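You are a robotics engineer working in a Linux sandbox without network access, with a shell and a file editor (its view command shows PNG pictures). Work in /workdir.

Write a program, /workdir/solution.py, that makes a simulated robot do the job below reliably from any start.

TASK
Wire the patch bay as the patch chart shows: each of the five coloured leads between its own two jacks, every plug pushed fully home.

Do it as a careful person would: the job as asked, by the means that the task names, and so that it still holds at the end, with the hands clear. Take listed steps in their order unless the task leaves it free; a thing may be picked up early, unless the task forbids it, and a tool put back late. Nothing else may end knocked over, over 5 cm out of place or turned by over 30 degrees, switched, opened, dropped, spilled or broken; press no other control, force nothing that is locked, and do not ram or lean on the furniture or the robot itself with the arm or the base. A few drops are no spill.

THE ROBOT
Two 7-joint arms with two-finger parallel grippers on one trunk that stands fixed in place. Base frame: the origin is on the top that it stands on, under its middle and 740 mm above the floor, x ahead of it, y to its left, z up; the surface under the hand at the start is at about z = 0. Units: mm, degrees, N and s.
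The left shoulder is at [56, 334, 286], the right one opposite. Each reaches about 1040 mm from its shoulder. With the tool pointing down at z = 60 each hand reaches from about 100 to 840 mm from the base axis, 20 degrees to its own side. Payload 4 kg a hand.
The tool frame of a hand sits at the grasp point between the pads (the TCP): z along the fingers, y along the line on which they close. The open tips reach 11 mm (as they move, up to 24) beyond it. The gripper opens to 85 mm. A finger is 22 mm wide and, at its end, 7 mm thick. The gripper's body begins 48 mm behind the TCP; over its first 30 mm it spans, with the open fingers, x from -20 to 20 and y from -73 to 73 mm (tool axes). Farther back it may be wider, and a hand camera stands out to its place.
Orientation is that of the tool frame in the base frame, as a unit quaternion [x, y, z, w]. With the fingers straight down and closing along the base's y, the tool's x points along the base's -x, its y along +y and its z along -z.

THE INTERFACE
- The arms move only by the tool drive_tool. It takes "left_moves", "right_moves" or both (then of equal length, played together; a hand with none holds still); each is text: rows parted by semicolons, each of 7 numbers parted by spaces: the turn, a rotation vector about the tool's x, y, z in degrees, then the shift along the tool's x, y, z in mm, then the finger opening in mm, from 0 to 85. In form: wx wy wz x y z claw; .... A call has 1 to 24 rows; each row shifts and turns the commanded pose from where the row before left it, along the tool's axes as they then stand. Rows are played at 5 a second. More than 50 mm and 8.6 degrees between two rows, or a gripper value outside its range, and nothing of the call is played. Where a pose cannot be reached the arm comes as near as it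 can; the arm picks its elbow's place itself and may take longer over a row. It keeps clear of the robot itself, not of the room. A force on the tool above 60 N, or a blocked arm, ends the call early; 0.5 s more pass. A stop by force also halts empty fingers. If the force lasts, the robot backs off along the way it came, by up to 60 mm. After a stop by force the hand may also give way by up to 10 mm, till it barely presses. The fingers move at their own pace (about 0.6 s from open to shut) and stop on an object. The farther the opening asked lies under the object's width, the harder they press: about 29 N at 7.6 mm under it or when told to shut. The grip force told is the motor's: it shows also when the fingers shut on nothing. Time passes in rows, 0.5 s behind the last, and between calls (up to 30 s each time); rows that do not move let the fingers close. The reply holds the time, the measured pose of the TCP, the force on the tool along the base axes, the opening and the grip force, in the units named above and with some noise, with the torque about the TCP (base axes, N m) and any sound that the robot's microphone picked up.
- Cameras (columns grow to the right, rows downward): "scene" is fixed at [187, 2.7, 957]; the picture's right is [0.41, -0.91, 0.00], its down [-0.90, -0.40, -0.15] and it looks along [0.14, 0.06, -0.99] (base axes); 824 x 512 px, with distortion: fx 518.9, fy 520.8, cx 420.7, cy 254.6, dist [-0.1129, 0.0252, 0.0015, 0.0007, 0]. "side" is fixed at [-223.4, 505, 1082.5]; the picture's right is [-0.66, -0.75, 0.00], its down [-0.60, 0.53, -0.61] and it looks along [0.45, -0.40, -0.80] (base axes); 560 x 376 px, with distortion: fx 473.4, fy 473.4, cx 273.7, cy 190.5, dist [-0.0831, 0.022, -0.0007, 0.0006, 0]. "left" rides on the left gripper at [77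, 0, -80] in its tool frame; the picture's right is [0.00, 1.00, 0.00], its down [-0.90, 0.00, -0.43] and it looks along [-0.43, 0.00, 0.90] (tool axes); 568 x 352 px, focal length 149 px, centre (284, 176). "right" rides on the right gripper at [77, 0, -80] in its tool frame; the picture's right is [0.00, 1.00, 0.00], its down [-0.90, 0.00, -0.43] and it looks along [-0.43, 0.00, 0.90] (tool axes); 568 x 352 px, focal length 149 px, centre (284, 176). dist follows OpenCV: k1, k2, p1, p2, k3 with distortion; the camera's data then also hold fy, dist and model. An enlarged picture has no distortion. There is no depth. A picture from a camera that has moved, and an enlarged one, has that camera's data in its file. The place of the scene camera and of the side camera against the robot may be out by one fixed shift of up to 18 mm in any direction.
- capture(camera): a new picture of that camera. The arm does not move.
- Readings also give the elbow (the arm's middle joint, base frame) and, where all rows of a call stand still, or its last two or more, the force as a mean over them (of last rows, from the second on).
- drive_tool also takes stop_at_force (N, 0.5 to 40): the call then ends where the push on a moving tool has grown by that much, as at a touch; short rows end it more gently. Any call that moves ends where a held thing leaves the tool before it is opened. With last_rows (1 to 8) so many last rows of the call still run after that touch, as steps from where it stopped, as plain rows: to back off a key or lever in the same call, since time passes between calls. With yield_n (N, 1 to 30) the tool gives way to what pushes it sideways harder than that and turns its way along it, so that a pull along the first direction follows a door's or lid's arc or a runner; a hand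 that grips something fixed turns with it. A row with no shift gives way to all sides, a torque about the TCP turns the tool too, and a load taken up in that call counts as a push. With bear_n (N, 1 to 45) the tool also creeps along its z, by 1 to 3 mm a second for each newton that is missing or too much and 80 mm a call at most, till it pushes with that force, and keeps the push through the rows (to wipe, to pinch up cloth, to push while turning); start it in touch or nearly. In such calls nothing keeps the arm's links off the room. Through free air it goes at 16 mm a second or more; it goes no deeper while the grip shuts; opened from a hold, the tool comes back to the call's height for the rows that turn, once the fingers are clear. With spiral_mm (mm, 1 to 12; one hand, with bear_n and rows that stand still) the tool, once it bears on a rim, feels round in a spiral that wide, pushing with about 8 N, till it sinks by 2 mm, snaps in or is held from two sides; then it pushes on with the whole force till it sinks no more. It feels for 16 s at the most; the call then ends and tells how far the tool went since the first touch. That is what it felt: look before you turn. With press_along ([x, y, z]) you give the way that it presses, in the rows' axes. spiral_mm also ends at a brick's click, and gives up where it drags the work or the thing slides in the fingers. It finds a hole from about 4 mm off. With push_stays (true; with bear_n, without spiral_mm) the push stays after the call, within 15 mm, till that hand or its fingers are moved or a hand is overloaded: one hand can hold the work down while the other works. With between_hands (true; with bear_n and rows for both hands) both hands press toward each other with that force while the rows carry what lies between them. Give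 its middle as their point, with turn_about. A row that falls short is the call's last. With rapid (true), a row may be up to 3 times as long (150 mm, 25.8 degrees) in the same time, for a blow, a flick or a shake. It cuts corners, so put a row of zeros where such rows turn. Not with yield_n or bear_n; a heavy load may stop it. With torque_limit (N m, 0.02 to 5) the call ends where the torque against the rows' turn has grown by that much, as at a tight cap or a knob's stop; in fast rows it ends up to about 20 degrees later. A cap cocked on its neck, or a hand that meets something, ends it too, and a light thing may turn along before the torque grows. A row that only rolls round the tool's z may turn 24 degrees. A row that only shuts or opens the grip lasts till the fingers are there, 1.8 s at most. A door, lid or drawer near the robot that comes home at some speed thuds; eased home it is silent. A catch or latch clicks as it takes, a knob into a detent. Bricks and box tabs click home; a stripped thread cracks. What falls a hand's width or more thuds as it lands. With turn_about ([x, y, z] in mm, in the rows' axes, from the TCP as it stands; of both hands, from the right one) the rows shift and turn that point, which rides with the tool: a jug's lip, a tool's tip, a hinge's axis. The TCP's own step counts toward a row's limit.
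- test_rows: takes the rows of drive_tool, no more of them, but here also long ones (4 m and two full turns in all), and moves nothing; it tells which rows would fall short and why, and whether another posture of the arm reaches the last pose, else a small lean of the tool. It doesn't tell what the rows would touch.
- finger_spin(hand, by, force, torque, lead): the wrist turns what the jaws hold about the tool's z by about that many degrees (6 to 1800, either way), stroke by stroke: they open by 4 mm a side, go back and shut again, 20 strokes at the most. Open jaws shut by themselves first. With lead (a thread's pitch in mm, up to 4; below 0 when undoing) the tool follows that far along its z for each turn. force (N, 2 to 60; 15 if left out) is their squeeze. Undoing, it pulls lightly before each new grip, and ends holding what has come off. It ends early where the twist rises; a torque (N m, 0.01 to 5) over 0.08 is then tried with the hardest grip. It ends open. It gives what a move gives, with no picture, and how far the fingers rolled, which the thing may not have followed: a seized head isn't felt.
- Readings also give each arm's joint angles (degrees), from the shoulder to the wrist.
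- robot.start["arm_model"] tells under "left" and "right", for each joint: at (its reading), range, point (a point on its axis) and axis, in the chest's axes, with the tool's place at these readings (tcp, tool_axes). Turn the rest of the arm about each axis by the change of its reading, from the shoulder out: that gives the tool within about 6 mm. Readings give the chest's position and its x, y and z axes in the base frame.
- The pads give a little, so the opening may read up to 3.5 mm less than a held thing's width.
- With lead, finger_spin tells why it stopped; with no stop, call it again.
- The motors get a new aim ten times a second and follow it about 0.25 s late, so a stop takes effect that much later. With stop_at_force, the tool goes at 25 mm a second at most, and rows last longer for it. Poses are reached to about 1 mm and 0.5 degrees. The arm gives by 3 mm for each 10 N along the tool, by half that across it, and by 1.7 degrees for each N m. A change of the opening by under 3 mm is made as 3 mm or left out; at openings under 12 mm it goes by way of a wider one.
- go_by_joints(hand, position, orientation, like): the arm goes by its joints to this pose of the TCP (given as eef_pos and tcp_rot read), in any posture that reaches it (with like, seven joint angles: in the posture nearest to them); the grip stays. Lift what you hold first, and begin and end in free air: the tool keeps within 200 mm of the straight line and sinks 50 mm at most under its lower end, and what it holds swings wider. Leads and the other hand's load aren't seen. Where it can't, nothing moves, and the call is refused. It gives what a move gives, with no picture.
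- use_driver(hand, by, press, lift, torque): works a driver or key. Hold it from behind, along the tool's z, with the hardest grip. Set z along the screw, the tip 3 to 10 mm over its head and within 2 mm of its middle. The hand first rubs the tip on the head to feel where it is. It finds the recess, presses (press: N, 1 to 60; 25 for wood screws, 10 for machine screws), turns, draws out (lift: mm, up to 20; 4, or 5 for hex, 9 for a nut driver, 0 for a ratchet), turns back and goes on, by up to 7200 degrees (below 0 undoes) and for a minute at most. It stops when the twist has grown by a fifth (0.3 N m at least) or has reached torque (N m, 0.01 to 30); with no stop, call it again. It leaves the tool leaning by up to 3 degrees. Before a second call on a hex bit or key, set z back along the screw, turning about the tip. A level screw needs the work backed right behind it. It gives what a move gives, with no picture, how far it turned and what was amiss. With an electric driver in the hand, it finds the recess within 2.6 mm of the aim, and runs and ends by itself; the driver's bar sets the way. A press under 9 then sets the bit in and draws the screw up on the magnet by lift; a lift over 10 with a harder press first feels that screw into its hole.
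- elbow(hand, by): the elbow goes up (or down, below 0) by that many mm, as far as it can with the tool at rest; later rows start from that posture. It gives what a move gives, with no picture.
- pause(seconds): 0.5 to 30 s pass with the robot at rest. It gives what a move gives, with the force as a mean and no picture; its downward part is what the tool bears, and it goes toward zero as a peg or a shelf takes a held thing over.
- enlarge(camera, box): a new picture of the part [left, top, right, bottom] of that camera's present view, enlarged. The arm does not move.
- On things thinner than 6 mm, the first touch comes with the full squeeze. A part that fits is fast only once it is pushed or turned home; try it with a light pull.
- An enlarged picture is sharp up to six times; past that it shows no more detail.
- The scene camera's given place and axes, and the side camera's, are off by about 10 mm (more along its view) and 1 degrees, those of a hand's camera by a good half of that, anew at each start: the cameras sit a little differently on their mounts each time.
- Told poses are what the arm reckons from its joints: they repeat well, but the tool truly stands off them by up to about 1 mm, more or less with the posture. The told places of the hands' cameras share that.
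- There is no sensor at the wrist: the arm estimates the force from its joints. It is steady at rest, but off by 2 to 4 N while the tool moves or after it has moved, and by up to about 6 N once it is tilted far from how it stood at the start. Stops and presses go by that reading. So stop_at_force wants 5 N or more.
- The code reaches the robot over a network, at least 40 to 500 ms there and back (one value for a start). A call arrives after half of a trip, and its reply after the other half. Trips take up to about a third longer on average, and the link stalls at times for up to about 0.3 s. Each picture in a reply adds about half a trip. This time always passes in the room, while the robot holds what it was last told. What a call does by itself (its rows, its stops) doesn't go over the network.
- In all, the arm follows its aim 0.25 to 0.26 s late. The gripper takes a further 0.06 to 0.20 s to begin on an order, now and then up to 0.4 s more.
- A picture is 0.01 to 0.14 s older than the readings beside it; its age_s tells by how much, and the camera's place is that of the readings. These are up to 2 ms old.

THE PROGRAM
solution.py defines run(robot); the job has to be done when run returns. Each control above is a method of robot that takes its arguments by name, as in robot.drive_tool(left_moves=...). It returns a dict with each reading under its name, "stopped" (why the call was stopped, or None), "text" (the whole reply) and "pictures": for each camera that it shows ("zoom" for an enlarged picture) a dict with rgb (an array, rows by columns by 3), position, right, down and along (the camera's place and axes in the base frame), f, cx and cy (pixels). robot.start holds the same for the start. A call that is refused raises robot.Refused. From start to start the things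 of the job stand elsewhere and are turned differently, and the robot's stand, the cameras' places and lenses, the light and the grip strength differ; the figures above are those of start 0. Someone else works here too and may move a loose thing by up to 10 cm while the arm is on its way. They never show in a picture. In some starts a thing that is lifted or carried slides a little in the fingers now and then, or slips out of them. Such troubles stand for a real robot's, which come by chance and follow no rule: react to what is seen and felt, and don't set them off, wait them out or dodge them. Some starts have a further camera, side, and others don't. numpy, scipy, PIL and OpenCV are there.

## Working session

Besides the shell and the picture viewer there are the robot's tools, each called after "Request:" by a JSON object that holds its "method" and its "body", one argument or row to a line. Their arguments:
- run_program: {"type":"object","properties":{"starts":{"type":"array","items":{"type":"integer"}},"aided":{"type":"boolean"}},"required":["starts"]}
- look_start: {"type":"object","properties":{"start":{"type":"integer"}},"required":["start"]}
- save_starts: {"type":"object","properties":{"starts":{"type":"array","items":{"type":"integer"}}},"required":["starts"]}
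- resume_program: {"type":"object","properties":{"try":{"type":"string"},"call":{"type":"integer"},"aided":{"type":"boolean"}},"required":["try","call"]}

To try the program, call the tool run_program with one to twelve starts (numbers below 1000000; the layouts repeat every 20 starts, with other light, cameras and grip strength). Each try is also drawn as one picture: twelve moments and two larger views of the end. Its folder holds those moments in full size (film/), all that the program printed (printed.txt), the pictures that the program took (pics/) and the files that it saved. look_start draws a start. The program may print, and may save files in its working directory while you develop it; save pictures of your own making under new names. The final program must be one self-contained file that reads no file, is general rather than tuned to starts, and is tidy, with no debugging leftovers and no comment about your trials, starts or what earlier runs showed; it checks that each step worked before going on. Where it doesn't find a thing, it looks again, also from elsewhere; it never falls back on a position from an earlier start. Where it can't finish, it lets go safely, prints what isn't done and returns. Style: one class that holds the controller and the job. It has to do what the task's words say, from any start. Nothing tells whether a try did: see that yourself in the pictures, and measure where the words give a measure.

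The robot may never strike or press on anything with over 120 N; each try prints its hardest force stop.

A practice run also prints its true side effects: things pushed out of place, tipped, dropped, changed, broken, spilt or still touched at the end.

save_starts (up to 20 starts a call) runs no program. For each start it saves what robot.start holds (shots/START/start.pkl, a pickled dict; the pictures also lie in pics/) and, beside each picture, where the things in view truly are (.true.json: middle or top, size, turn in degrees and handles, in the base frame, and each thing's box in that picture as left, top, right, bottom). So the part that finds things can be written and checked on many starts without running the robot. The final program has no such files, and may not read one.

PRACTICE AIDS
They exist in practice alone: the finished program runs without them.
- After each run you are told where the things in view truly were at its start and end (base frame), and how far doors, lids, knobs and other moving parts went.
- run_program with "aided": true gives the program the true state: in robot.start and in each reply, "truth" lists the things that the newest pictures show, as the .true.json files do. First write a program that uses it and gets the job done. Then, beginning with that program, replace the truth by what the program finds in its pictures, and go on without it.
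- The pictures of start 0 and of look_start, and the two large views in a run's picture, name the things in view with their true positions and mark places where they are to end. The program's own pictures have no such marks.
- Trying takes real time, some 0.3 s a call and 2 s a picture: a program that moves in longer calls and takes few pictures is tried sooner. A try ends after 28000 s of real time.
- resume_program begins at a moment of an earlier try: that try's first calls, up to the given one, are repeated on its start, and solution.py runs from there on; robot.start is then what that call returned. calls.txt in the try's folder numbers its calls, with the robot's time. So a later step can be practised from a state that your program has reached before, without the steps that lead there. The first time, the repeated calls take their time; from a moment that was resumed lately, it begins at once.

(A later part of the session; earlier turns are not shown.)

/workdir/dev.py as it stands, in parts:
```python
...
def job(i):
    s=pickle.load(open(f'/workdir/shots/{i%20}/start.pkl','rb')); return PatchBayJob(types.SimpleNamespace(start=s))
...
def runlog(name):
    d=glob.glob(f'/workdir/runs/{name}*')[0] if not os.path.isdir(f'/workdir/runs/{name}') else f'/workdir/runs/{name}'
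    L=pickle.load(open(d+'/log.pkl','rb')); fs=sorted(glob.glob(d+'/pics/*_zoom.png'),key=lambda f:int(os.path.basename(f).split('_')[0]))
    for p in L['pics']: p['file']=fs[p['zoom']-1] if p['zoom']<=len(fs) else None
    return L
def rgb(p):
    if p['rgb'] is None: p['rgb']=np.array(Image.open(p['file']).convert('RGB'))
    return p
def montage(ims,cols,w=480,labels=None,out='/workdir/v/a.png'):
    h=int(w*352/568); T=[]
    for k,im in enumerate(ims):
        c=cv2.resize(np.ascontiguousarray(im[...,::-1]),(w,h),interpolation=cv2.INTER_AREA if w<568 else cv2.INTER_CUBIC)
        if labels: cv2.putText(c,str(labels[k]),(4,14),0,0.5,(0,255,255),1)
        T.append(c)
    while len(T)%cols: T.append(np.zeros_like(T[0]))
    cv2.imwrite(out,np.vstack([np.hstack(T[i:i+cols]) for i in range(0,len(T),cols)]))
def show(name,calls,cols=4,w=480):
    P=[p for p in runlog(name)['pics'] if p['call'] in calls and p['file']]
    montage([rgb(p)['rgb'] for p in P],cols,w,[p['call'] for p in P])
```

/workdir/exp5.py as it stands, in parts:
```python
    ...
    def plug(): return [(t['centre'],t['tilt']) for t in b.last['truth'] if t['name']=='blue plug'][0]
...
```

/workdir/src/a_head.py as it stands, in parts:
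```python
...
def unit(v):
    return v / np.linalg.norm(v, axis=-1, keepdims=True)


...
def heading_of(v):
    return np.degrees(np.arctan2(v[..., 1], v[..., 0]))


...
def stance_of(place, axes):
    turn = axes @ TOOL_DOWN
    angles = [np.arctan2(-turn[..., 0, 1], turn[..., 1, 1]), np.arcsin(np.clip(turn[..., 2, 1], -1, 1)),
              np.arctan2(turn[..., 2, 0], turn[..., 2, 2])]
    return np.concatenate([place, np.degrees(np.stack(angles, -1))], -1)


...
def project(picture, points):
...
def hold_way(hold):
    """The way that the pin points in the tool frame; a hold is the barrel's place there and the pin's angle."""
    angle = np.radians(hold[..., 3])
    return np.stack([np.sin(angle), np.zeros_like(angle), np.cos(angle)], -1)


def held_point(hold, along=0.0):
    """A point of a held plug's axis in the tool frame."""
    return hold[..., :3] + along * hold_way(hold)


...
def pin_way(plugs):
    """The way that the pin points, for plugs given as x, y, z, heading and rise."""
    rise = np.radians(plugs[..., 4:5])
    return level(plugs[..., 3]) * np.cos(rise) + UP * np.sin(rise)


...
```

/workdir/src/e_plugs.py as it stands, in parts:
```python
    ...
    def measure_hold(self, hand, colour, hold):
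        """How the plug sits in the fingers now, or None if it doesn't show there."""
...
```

```bash
cd /workdir && cut -c1-230 runs/011_start0/printed.txt | head -90
```

```text
[9 t26 r31] calib left True res 0.2898553052339421 [3.05, 7.16, -10.57, 0.47, 0.27, -0.4] [299.8  33.5 -91. ]
[20 t57 r56] calib right True res 0.2448872818741961 [-3.4, -2.98, -2.9, -0.35, 0.16, -0.09] [302.1  33.8 -90.5]
[27 t66 r82] survey right [225.  -37.8] True g[24,138,8,1,3] g[25,98,8,1,3] b[288,-18,7,-90,0] b[248,-17,8,-90,3] y[162,-129,7,-51,0] y[132,-156,8,-48,3]
[32 t89 r95] survey right [-225.1  -41. ] True g[24,139,7,1,-1] g[24,99,7,1,-1] b[288,-21,7,-90,0] b[248,-21,8,-91,3] w[-82,-133,8,-109,4] w[-120,-122,7,-107,1] r[-308,-26,8,-91,-2] r[-268,-26,8,-91,-2] y[162,-132,7,-51,0] y[131,-
[32 t89 r95] PLACE green
[34 t105 r108]  take left jack 3 cost 1.2 hold [-2.9  0.  22.4 45. ] roll 0.0 head -89>-91  
[44 t122 r120]   got [-3.2  0.  22.8 45. ] 14.1 
[47 t128 r129]   hold [-4.9  0.7 23.9 51.2] 1.02 1.59 est tilt 6.3 centre [ 2.9  0.7 30.2] true centre [ 4.2  0.  30.1] tilt 2 slant -45 F [1.1, 1.3, 1.3]
[48 t128 r130]   lined up [299.7  34.6 -91. ] (0.7311304211616516, 0.878777801990509, array([-0.1, -0.1,  0. ]))
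[53 t136 r138]   enter [ 3. -0.] [0.9, 0.9, 3.8]
[56 t139 r144]   push False [ 0.  17.   7.7] [-0.3, 3.4, 4.6]
[58 t142 r149]   hold [-8.   1.2 21.  46.6] 1.14 1.94 est tilt -4.6 centre [-0.8  1.2 27.9] true centre [ 1.3 -0.  27.5] tilt 4 slant -51 F [0.0, -0.7, 1.2]
[59 t142 r150]   lined up [299.5  34.8 -91.1] (0.78781658411026, 0.8669911623001099, array([ 0.2, -0.1,  0. ]))
[61 t146 r155]   enter [0. 0.] [-0.9, 2.6, 2.8]
[63 t149 r160]   push True [ 1.   0.4 18. ] [-1.4, -0.1, 12.1]
[72 t161 r185] survey left [22.3 83.7] True g[2,86,30,59,-37] b[288,-15,7,-90,0] b[248,-15,8,-90,3] w[-82,-133,7,-108,-1] w[-120,-122,7,-107,0] r[-308,-27,8,-90,-2] r[-268,-26,8,-90,-2] y[131,-156,7,-49,0] y[163,-127,7,-50,0]
[72 t161 r185] PLACE green
[72 t161 r187]  take left jack 8 cost 1.3 hold [-3.2  0.  22.8 45. ] roll -30.0 head -13>29  
[80 t192 r205]   got [-3.2  0.  22.8 45. ] 14.1 
[83 t196 r214]   hold [-3.2 -0.1 23.6 43.3] 1.00 1.98 est tilt -1.8 centre [ 3.6 -0.1 30.8] true centre [ 5.4  0.6 30.1] tilt 1 slant -45 F [0.5, 1.8, 0.5]
[84 t196 r216]   lined up [298.8  32.5 -91.2] (0.6597177386283875, 0.8795827627182007, array([-0.1,  0.2,  0. ]))
[86 t201 r220]   enter [0. 0.] [0.1, 2.0, 0.1]
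[88 t204 r225]   push True [ 1.   0.1 16.5] [0.8, 3.7, 10.6]
[90 t207 r227] PLACE blue
[91 t217 r240]  take right jack 2 cost 4.4 hold [-3.2  0.  22.8 45. ] roll 0.0 head 179>344  
[100 t230 r249]   got [-3.2  0.  22.8 45. ] 14.1 
[104 t239 r260]   hold [ 0.  -0.1 24.5 46.6] 1.10 2.08 est tilt 1.8 centre [ 7.3 -0.1 31.3] true centre [ 6.5 -0.5 31.6] tilt 2 slant -45 F [0.7, 0.5, -1.8]
[105 t239 r262]   lined up [302.2  33.5 -90.9] (0.6664929389953613, 0.6315858960151672, array([0.2, 0.2, 0. ]))
[107 t243 r267]   enter [0. 0.] [-0.5, -0.7, -0.5]
[109 t246 r271]   push True [ 1.  -1.5 10. ] [-1.3, -1.0, 5.8]
[116 t255 r291] survey right [146.3  -1.2] True b[61,92,21,21,-24] w[-83,-134,7,-108,-1] w[-121,-122,7,-108,0] r[-308,-25,8,-91,-2] r[-268,-25,8,-91,-2] y[161,-130,7,-50,-1] y[131,-156,8,-50,-2]
[116 t255 r291] PLACE blue
[116 t255 r292]  take right jack 7 cost 4.4 hold [-1.7  0.  22.7 55. ] roll -24.0 head -60>179  
[124 t278 r308]   got [-1.7  0.  22.7 55. ] 14.1 
[128 t288 r329]   hold [-1.6  1.3 25.3 55.9] 0.86 1.79 est tilt 0.9 centre [ 6.7  1.3 30.9] true centre [ 7.5  0.6 30. ] tilt 2 slant -55 F [-0.5, 0.2, -0.6]
[131 t290 r335]   hold [-1.5  1.4 25.2 54.9] 0.85 1.82 est tilt -0.9 centre [ 6.6  1.4 30.9] true centre [ 6.7  0.7 30.2] tilt 1 slant -56 F [-0.6, 0.1, -0.3]
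[132 t290 r337]   lined up [301.6  34.  -90. ] (0.6985931992530823, 0.8057552576065063, array([0.1, 0.7, 0. ]))
[134 t295 r343]   enter [0. 0.] [-0.1, 0.9, 1.3]
[136 t298 r348]   push True [ 1.  -1.  12.5] [-1.0, 1.0, 9.6]
[138 t301 r351] PLACE white
[138 t301 r354]  take right jack None cost 1.5 hold [-0.   0.  17.5 90. ] roll 0.0 head 161>161  [ 80.4 105.6   7.  161.4   0. ]
[146 t314 r367]   got [-0.   0.  17.5 90. ] 14.1 
[156 t326 r384] survey right [ -71.6 -221.2] True w[-73,-222,8,-108,-5] w[-21,-136,7,-55,0] r[-309,-23,8,-89,3] r[-269,-23,8,-89,3] y[128,-157,8,-50,2] y[159,-131,8,-50,3]
[156 t326 r384] PLACE white
[156 t326 r386]  take right jack 11 cost 1.7 hold [-1.8  0.  21.4 45. ] roll 0.0 head 162>150  
[164 t339 r399]   got [-3.2  0.  22.8 45. ] 14.1 
[167 t344 r412]   hold [-1.5  1.5 25.1 45.6] -0.25 1.66 est tilt 0.4 centre [ 5.6  1.5 32.1] true centre [ 6.5  0.1 31.7] tilt 0 slant -45 F [-0.9, -0.1, -0.1]
[167 t344 r412]   LINE UP FAILED [301.6  34.  -90. ] 0.1854037344455719
[167 t344 r412]   LAY DOWN
[176 t362 r439] survey right [ 87.6 -39.2] True w[-24,-142,8,-43,5] r[-309,-25,8,-88,3] r[-269,-26,8,-89,3] y[161,-129,7,-48,0]
[176 t362 r439] PLACE white
[177 t373 r448]  take left jack 11 cost 7.2 hold [-3.8  0.  24.2 55. ] roll 6.0 head -133>-166 swing 
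[186 t392 r463]   got [-1.7  0.  22.7 55. ] 14.1 
[189 t397 r476]   hold [-1.2  0.3 21.1 56.3] 0.16 1.74 est tilt 1.1 centre [ 7.1  0.3 26.6] true centre [ 7.4  0.1 27.5] tilt 1 slant -55 F [0.0, -0.3, 0.0]
[189 t397 r476]   LINE UP FAILED [301.5  34.  -90.5] 0.731619119644165
[189 t397 r476]   LAY DOWN
[200 t415 r525] survey left [102.1 -42.2] True r[-309,-25,8,-88,3] r[-269,-26,8,-89,3]
[200 t415 r525] PLACE white
[205 t429 r541] survey left [0. 0.] True w[-8,-110,7,154,1] w[144,-107,41,134,-123] r[-309,-25,8,-88,3] r[-269,-26,8,-89,3]
[205 t429 r543]  take left jack 11 cost 1.6 hold [-1.8  0.  21.4 45. ] roll -180.0 head -137>-166  
[210 t445 r554]   TAKE FAILED None 22.8 []
[215 t454 r574] survey left [ 144.  -107.2] True w[100,-203,31,-143,-19] r[-309,-25,8,-88,3] r[-269,-26,8,-89,3] y[60,-215,8,-82,2]
[215 t454 r574] PLACE white
[215 t454 r576]  take left jack 11 cost 0.6 hold [-1.8  0.  21.4 45. ] roll 0.0 head 126>194  
[224 t486 r601]   TAKE FAILED None 22.8 [array([ 96.9, -64.4,  32.1, 126.6, -19.4])]
[224 t486 r601] PLACE white
[224 t486 r602]  take left jack 11 cost 0.5 hold [-1.8  0.  21.4 45. ] roll 0.0 head 127>194  
[232 t500 r617]   TAKE FAILED None 22.8 [array([ 96.2, -67.2,  26.5, 125.9, -19.3])]
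[232 t500 r617] PLACE white
[232 t500 r618]  take left jack 11 cost 0.5 hold [-1.8  0.  21.4 45. ] roll 0.0 head 126>194  
[240 t512 r633]   TAKE FAILED None 22.8 [array([ 96.6, -67. ,  24.6, 126.1, -18.2])]
[240 t512 r633] PLACE white
[240 t512 r635]  take left jack 11 cost 0.5 hold [-1.8  0.  21.4 45. ] roll 0.0 head 126>194  
[248 t527 r652]   TAKE FAILED None 22.8 [array([ 96.7, -67.3,  24.9, 125.2, -19.9])]
[248 t527 r652] PLACE red
[248 t527 r654]  take left jack 0 cost 3.8 hold [-2.9  0.  22.4 45. ] roll 0.0 head -179>-31 swing 
[258 t545 r666]   got [-3.2  0.  22.8 45. ] 14.1 
[262 t554 r679]   hold [-6.4  0.8 24.4 46.4] 1.16 2.01 est tilt 1.6 centre [ 0.9  0.8 31.3] true centre [ 3.1  0.1 29.9] tilt 1 slant -45 F [-2.4, 2.0, -1.1]
[264 t554 r685]   LINE UP FAILED [301.5  34.  -90.5] 0.12036766111850739
[264 t554 r685]   LAY DOWN
[274 t577 r708] survey left [-87.6  36.9] True w[103,-204,25,-144,-20] r[-197,-55,9,-55,-5] y[60,-215,8,-82,2]
[274 t577 r708] PLACE red
[274 t577 r710]  take left jack 10 cost 0.2 hold [-1.8  0.  21.4 45. ] roll 0.0 head -146>-151  
[282 t592 r720]   got [-3.2  0.  22.8 45. ] 14.1 
[285 t598 r728]   hold [-5.1  0.9 23.4 46.1] 1.06 1.92 est tilt 1.3 centre [ 2.1  0.9 30.3] true centre [ 3.3 -0.  29.4] tilt 1 slant -45 F [-0.2, -0.3, 1.5]
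[287 t598 r735]   LINE UP FAILED [301.5  34.  -90.5] 0.13493527472019196
[287 t598 r735]   LAY DOWN
[296 t618 r763] survey left [ 67.5 -39.8] True w[-5,-124,7,176,1] w[103,-204,25,-144,-20] r[-130,102,7,111,1] y[60,-215,8,-82,2]
[296 t618 r763] PLACE red
[296 t618 r765]  take left jack None cost 1.4 hold [  0.    0.   17.5 -90. ] roll 0.0 head -159>-69  [429.9 138.1   7.  110.7   0. ]
```

View /workdir/runs/011_start0/film.png

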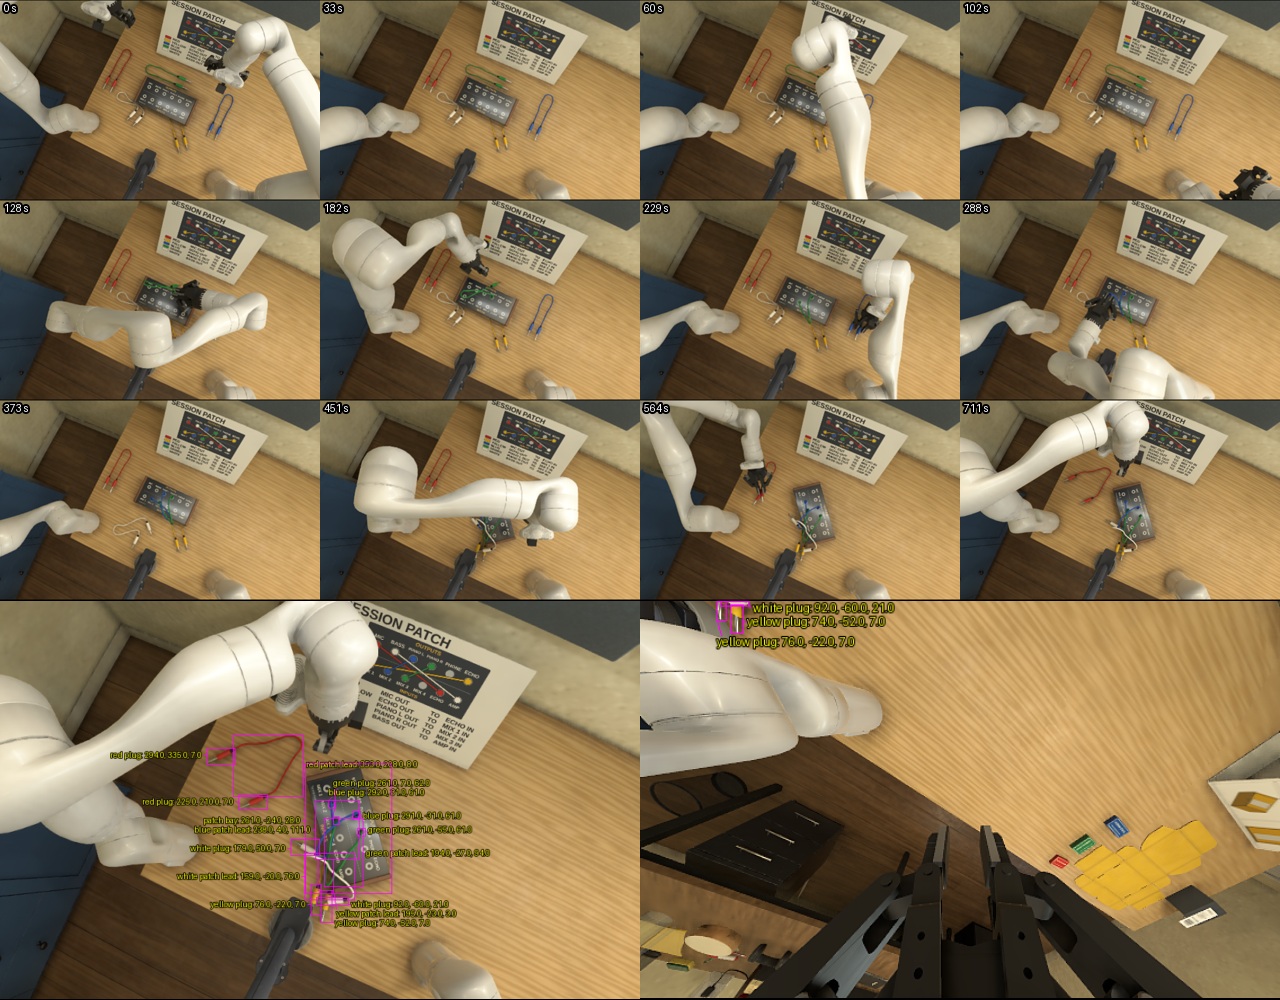

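```bash
cd /workdir && sed -n 186,203p runs/011_start0/calls.txt | cut -c1-260; python -c "
from dev import *
L=runlog('011_start0')
print([p['call'] for p in L['pics'] if 160<p['call']<216])
for p in L['pics']:
  if 160<p['call']<216:
    print(p['call'],[(t['centre'],t.get('yaw')) for t in p['truth'] if t['name']=='patch bay'])
show('011_start0',range(160,216))"
```

```text
186 392.7 s drive_tool
187 396.9 s drive_tool
188 397.0 s enlarge
189 403.5 s drive_tool
190 404.6 s drive_tool
191 407.0 s drive_tool
192 408.6 s drive_tool
193 410.4 s drive_tool
194 412.6 s go_by_joints
195 413.3 s drive_tool
196 414.1 s drive_tool
197 414.2 s enlarge
198 415.4 s drive_tool
199 415.5 s enlarge
200 427.2 s drive_tool
201 428.0 s drive_tool
202 428.0 s enlarge
203 429.1 s drive_tool
[161, 167, 174, 176, 181, 183, 189, 198, 200, 203, 205, 208, 210, 213, 215]
161 [([301.0, 34.0, 28.0], -91.0)]
167 [([301.0, 34.0, 28.0], -91.0)]
174 [([301.0, 34.0, 28.0], -91.0)]
176 [([301.0, 34.0, 28.0], -91.0)]
181 [([301.0, 34.0, 28.0], -91.0)]
183 [([301.0, 34.0, 28.0], -91.0)]
189 [([301.0, 34.0, 28.0], -91.0)]
198 [([262.0, -25.0, 28.0], -142.0)]
200 [([262.0, -25.0, 28.0], -142.0)]
203 [([262.0, -25.0, 28.0], -142.0)]
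205 [([262.0, -25.0, 28.0], -142.0)]
208 [([262.0, -25.0, 28.0], -142.0)]
210 [([262.0, -25.0, 28.0], -142.0)]
213 [([262.0, -25.0, 28.0], -142.0)]
215 [([262.0, -25.0, 28.0], -142.0)]
```

View /workdir/v/a.png

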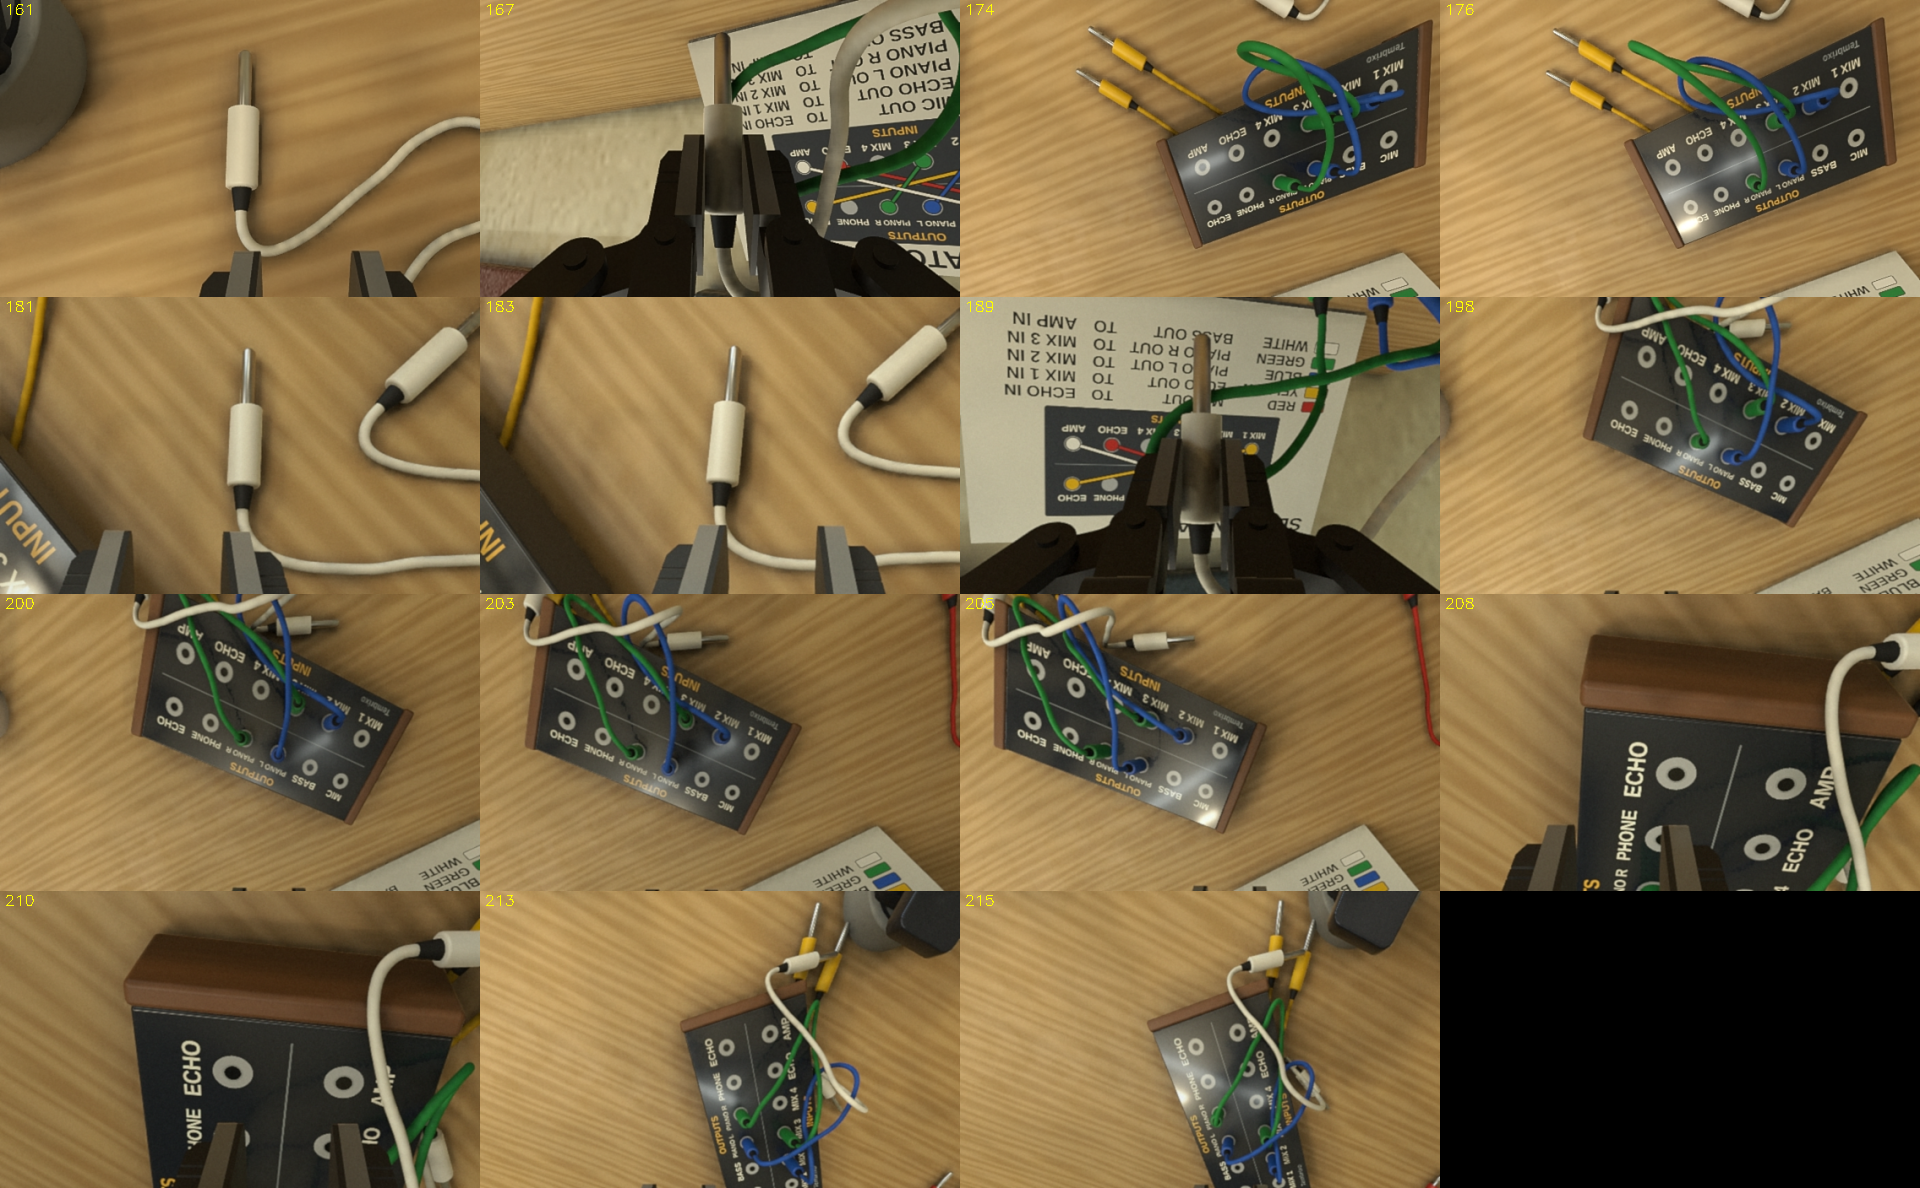

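```bash
cd /workdir && grep -v "survey\|PLACE" runs/011_start3/printed.txt | cut -c1-200 | head -75; cat > t_hold.py <<'E'
from dev import *
def plugs_of(holds,place,axes):
    way=hold_way(holds)@axes.T
    return np.column_stack([place+holds[:,:3]@axes.T,heading_of(way),np.degrees(np.arcsin(way[:,2]))])
def draw(p,plug,im=None,col=(255,0,255)):
    im=p['rgb'].copy() if im is None else im
    a=pin_way(plug); s=unit(np.cross(a,plug[:3]-p['position']))
    for t,r in ((-28,3),(-18,7),(18,7),(48,2)):
        w=np.cross(a,s); ph=np.linspace(0,2*np.pi,30)[:,None]
        cv2.polylines(im,[np.int32(project(p,plug[:3]+t*a+r*(np.cos(ph)*s+np.sin(ph)*w))*16)],False,col,1,cv2.LINE_AA,4)
    return im
def cases(names):
  for name in names:
    for p in runlog(name)['pics']:
        if not p['tag'] or not p['file']: continue
        T=[t for t in p['truth'] if t['name']==p['tag'][1]+' plug' and np.linalg.norm(t['centre']-p['tool'][0])<60]
        h=p['tag'][2]
        if len(h)==3: h=np.r_[h[0],0,h[1],h[2]]
        if T: yield name,rgb(p),p['tag'][1],h,T[0]
def measure(J,p,colour,hold):
    J.tool=lambda hand:p['tool']; J.photograph=lambda *a:p
    J.measure_hold('left',colour,hold); return J.last_hold
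if __name__=='__main__':
    J=job(3); ims=[]; lab=[]
    for name,p,colour,hold,t in cases(sys.argv[2:]):
        if sys.argv[1]!='all' and colour!=sys.argv[1]: continue
        place,axes=p['tool']; h,f,e=measure(J,p,colour,hold); c=(t['centre']-place)@axes
        print(name[-6:],p['call'],p['hand'][0],colour[0],'tilt',t['tilt'],'prior %.1f'%(hold[3]+stance_of(place,axes)[5]),'est %.1f'%(h[3]+stance_of(place,axes)[5]),'dcentre',held_point(h,10)-c,'prior',held_point(hold,10)-c,'%.2f %.2f'%(f,e))
        ims.append(np.hstack([p['rgb'][:,142:426],draw(p,plugs_of(h[None],place,axes)[0])[:,142:426]])); lab.append(p['call'])
    montage(ims[:9],3,640,lab)
E
python t_hold.py white 011_start3 011_start0
```

```text
[10 t38 r37] calib left True res 0.5378111274035746 [9.62, 6.02, 4.43, -0.23, -0.04, 0.08] [239.6  43.3 -82.7]
[20 t69 r61] calib right True res 0.26533285805187456 [1.4, 2.0, -5.03, 0.8, 0.12, -0.07] [237.9  42.2 -83.1]
[34 t113 r104]  take left jack 3 cost 1.8 hold [-2.9  0.  22.4 45. ] roll 0.0 head -102>-98 swing 
[44 t132 r117]   got [-3.2  0.  22.8 45. ] 14.0 
[47 t138 r125]   hold [-3.2 -0.4 24.4 45.4] 1.01 1.79 est tilt 0.6 centre [ 3.9 -0.4 31.4] true centre [ 5.4 -0.4 31.1] tilt 0 slant -45 F [0.6, 0.3, 2.3]
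[48 t138 r127]   lined up [238.7  42.7 -82.9] (0.7878247499465942, 0.9089065194129944, array([-0.2,  0.1,  0. ]))
[50 t143 r132]   enter [0. 0.] [0.7, -2.1, 3.5]
[52 t146 r136]   push True [ 1.  -1.1 17.5] [-0.4, 1.0, 11.7]
[59 t156 r159]  take left jack 8 cost 2.8 hold [-3.2  0.  22.8 45. ] roll -60.0 head -6>37  
[67 t184 r180]   got [-3.2  0.  22.8 45. ] 14.0 
[70 t189 r190]   hold [-2.6  1.  26.5 47.4] 0.96 1.29 est tilt 2.4 centre [ 4.8  1.  33.2] true centre [ 3.3  1.  35. ] tilt 4 slant -45 F [2.1, -2.4, -0.1]
[71 t189 r192]   lined up [240.1  43.2 -82.8] (0.6688554883003235, 0.9055070281028748, array([ 0., -0.,  0.]))
[80 t202 r209]   enter MISSED [-1.0, -0.1, -1.8]
[82 t204 r215]   hold [-2.5  1.5 26.4 45.8] 0.95 1.33 est tilt -1.9 centre [ 4.7  1.5 33.4] true centre [ 4.3  0.7 34.5] tilt 5 slant -48 F [1.0, -0.6, -0.6]
[83 t204 r216]   lined up [240.1  43.  -82.7] (0.7053410410881042, 0.907998263835907, array([0. , 0.1, 0. ]))
[88 t213 r226]   enter [-0.   2.5] [1.0, -0.2, -1.1]
[90 t216 r231]   push False [ 0.   5.  -0.9] [2.3, -5.2, -0.9]
[92 t219 r236]   hold [-2.4  1.9 25.8 43.7] 0.79 1.53 est tilt -1.8 centre [ 4.5  1.9 33. ] true centre [ 4.  -0.1 34.1] tilt 2 slant -45 F [-0.6, -1.1, -0.7]
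[93 t219 r238]   lined up [240.   43.7 -82.9] (0.6798257231712341, 0.9103010296821594, array([0., 0., 0.]))
[104 t236 r257]   enter [-2.5  2.5] [2.3, -3.9, 0.0]
[107 t240 r262]   push False [ 0.  11.3  6.1] [0.2, -0.1, 6.0]
[108 t242 r264]   LAY DOWN
[117 t260 r290]  take left jack 8 cost 2.9 hold [-3.   0.  23.6 55. ] roll 6.0 head 47>37  
[122 t273 r301]   TAKE FAILED None 22.4 [array([359.8,  79.8,   7.1,  47.9,   0.4])]
[122 t273 r303]  take left jack None cost 1.0 hold [-0.   0.  17.5 90. ] roll 0.0 head 48>78  [409.8  79.8   7.   77.9   0. ]
[130 t287 r315]   got [-0.   0.  17.5 90. ] 13.5 
[140 t300 r345]  take left jack None cost 1.0 hold [-0.  0. 17. 90.] roll 0.0 head 48>78  [410.5  80.    7.   77.5   0. ]
[148 t321 r360]   got [-0.   0.  17.5 90. ] 13.5 
[158 t334 r386]  take left jack None cost 1.0 hold [-0.  0. 17. 90.] roll 0.0 head 46>76  [411.7  77.7   7.   76.    0. ]
[166 t355 r403]   got [-0.   0.  17.5 90. ] 13.5 
[176 t368 r428]  take left jack None cost 0.9 hold [-0.   0.  16.5 90. ] roll 0.0 head 45>75  [412.   73.1   7.   74.5   0. ]
[184 t384 r438]   got [-0.   0.  17.5 90. ] 13.5 
[194 t397 r462]  take left jack None cost 1.0 hold [-0.   0.  17.5 90. ] roll 0.0 head 43>73  [412.9  69.9   7.   73.3   0. ]
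[202 t415 r475]   got [-0.   0.  17.5 90. ] 14.0 
[214 t441 r506]  take right jack 2 cost 4.2 hold [-2.9  0.  22.4 45. ] roll 0.0 head 171>172 swing 
[224 t467 r521]   got [-3.2  0.  22.8 45. ] 14.0 
[227 t474 r529]   hold [-1.1 -1.1 24.3 45. ] 0.73 2.05 est tilt -0.1 centre [ 6.  -1.1 31.3] true centre [ 5.5 -0.2 31.2] tilt 1 slant -45 F [0.3, -2.8, 0.8]
[228 t474 r531]   lined up [235.3  43.6 -83.4] (0.5346308946609497, 0.7946364283561707, array([-0.3, -0. ,  0. ]))
[236 t487 r549]   enter [-3.  0.] [0.5, -3.0, 2.7]
[238 t491 r555]   push True [ 1.  -1.3 14.1] [-1.0, -3.3, 8.7]
[245 t501 r575]  take right jack 7 cost 4.2 hold [-4.5  0.  22.4 35. ] roll -54.0 head -102>-38  
[254 t528 r592]   got [-4.5  0.  22.4 35. ] 14.0 
[257 t534 r602]   hold [-3.5  1.1 24.1 32.7] 0.94 1.39 est tilt -2.2 centre [ 1.9  1.1 32.5] true centre [ 0.4  0.4 32.3] tilt 2 slant -35 F [1.0, -0.6, -2.3]
[258 t534 r604]   lined up [238.7  41.7 -83.4] (0.5087323188781738, 0.7059438228607178, array([-0.2, -0.3,  0. ]))
[267 t547 r622]   enter MISSED [0.5, -0.9, 0.3]
[269 t549 r626]   hold [-3.   1.  23.6 31.2] 0.89 1.68 est tilt -1.4 centre [ 2.2  1.  32.1] true centre [ 1.   0.3 32.4] tilt 1 slant -33 F [1.2, -1.1, -0.8]
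[270 t549 r629]   lined up [238.6  41.6 -83.4] (0.5206272006034851, 0.7325466275215149, array([ 0. , -0.3,  0. ]))
[272 t554 r634]   enter [0. 0.] [-0.9, -0.4, 0.2]
[274 t557 r639]   push True [ 1.  -1.5 11.5] [-1.0, 0.1, 7.3]
[277 t570 r654]  take left jack 1 cost 5.0 hold [ 0.   0.  21.5 55. ] roll 0.0 head -163>-323  
[285 t584 r664]   got [-1.7  0.  22.7 55. ] 14.0 
[289 t592 r677]   hold [ 0.1  0.6 22.6 54.5] 0.44 1.69 est tilt -0.7 centre [ 8.3  0.6 28.4] true centre [ 8.4 -0.7 28.4] tilt 1 slant -55 F [0.9, -0.3, -1.9]
[289 t592 r677]   LINE UP FAILED [238.6  41.6 -83.4] (0.5206272006034851, 0.7325466275215149, array([ 0. , -0.3,  0. ]))
[289 t592 r677]   LAY DOWN
[299 t613 r707]  take left jack 1 cost 2.6 hold [-2.5  0.  22.1 45. ] roll 0.0 head 74>52 swing 
[308 t635 r722]   got [-3.2  0.  22.8 45. ] 14.0 
[311 t640 r733]   hold [-2.   0.7 20.2 38.5] 0.52 1.55 est tilt -6.8 centre [ 4.3  0.7 28. ] true centre [ 4.2 -0.6 28.4] tilt 2 slant -45 F [-0.1, 0.7, -0.1]
[312 t640 r736]   lined up [240.   44.  -82.9] (0.5981447100639343, 0.730385422706604, array([-0.2, -0. ,  0. ]))
[321 t654 r758]   enter MISSED [1.2, -0.7, -1.4]
[323 t656 r764]   hold [-2.6  1.4 21.2 50.5] 0.48 1.54 est tilt 11.8 centre [ 5.1  1.4 27.5] true centre [ 3.6 -0.  28.9] tilt 8 slant -39 F [-0.5, 0.2, -1.7]
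[323 t656 r764]   LINE UP FAILED [240.   44.  -82.9] (0.5981447100639343, 0.730385422706604, array([-0.2, -0. ,  0. ]))
[323 t656 r764]   LAY DOWN
[332 t674 r788]  take left jack 1 cost 5.0 hold [-1.2  0.  22.4 55. ] roll 0.0 head -136>22  
[341 t698 r804]   got [-0.8  0.  22.1 55. ] 14.0 
[345 t707 r819]   hold [ 0.3  0.1 22.1 56.5] 0.35 1.49 est tilt 1.6 centre [ 8.6  0.1 27.6] true centre [ 8.8 -0.8 28.3] tilt 3 slant -55 F [0.3, 0.7, -0.3]
[345 t707 r819]   LINE UP FAILED [239.2  43.6 -82.9] 0.6915468573570251
[345 t707 r819]   LAY DOWN
[354 t727 r844]  take left jack 1 cost 2.1 hold [-2.5  0.  22.1 45. ] roll 0.0 head 111>52  
[362 t744 r854]   got [-3.2  0.  22.8 45. ] 14.0 
[365 t750 r863]   hold [-0.6  1.4 20.4 41.8] 0.28 1.56 est tilt -3.2 centre [ 6.   1.4 27.9] true centre [ 4.4  0.4 30. ] tilt 2 slant -45 F [-0.3, 1.9, -0.4]
[365 t750 r863]   LINE UP FAILED [239.8  43.9 -82.9] 0.6551802158355713
[365 t750 r863]   LAY DOWN
[374 t770 r895]  take left jack 1 cost 2.2 hold [-2.9  0.  22.4 45. ] roll 0.0 head 73>52 swing 
[383 t797 r910]   got [-2.5  0.  22.1 45. ] 14.0 
[386 t803 r919]   hold [ 0.2  1.8 18.3 39.1] 0.34 1.49 est tilt -6.1 centre [ 6.5  1.8 26.1] true centre [ 2.3 -0.1 30.2] tilt 3 slant -45 F [1.0, 0.0, 0.3]
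start3 289 l w tilt 1 prior -0.2 est -0.7 dcentre [-0.06  1.38 -0.02] prior [-1.84  0.73  0.  ] 0.44 1.69
start3 311 l w tilt 2 prior -0.4 est -6.7 dcentre [ 0.06  1.3  -0.32] prior [-0.33  0.63  1.52] 0.52 1.55
start3 323 l w tilt 8 prior -0.2 est 11.8 dcentre [ 1.53  1.37 -1.36] prior [ 0.67  0.69 -0.89] 0.48 1.54
start3 345 l w tilt 3 prior 0.1 est 1.6 dcentre [-0.23  0.86 -0.68] prior [-1.45  0.8  -0.46] 0.35 1.49
start3 365 l w tilt 2 prior -0.0 est -3.8 dcentre [ 1.97  1.09 -2.42] prior [-0.54 -0.4  -0.11] 0.29 1.56
start3 386 l w tilt 3 prior -0.1 est -1.7 dcentre [ 2.45  1.79 -3.9 ] prior [ 2.3   0.11 -1.03] 0.34 1.45
start3 408 l w tilt 2 prior 0.1 est -2.8 dcentre [ 1.9   1.25 -4.14] prior [ 0.18 -0.22  0.37] 0.39 1.60
start0 167 r w tilt 0 prior -0.2 est 0.3 dcentre [-0.83  1.42  0.44] prior [-2.6  -0.12 -1.79] -0.26 1.66
start0 189 l w tilt 1 prior -0.1 est 1.1 dcentre [-0.33  0.23 -0.83] prior [-0.91 -0.07  0.97] 0.16 1.74
```

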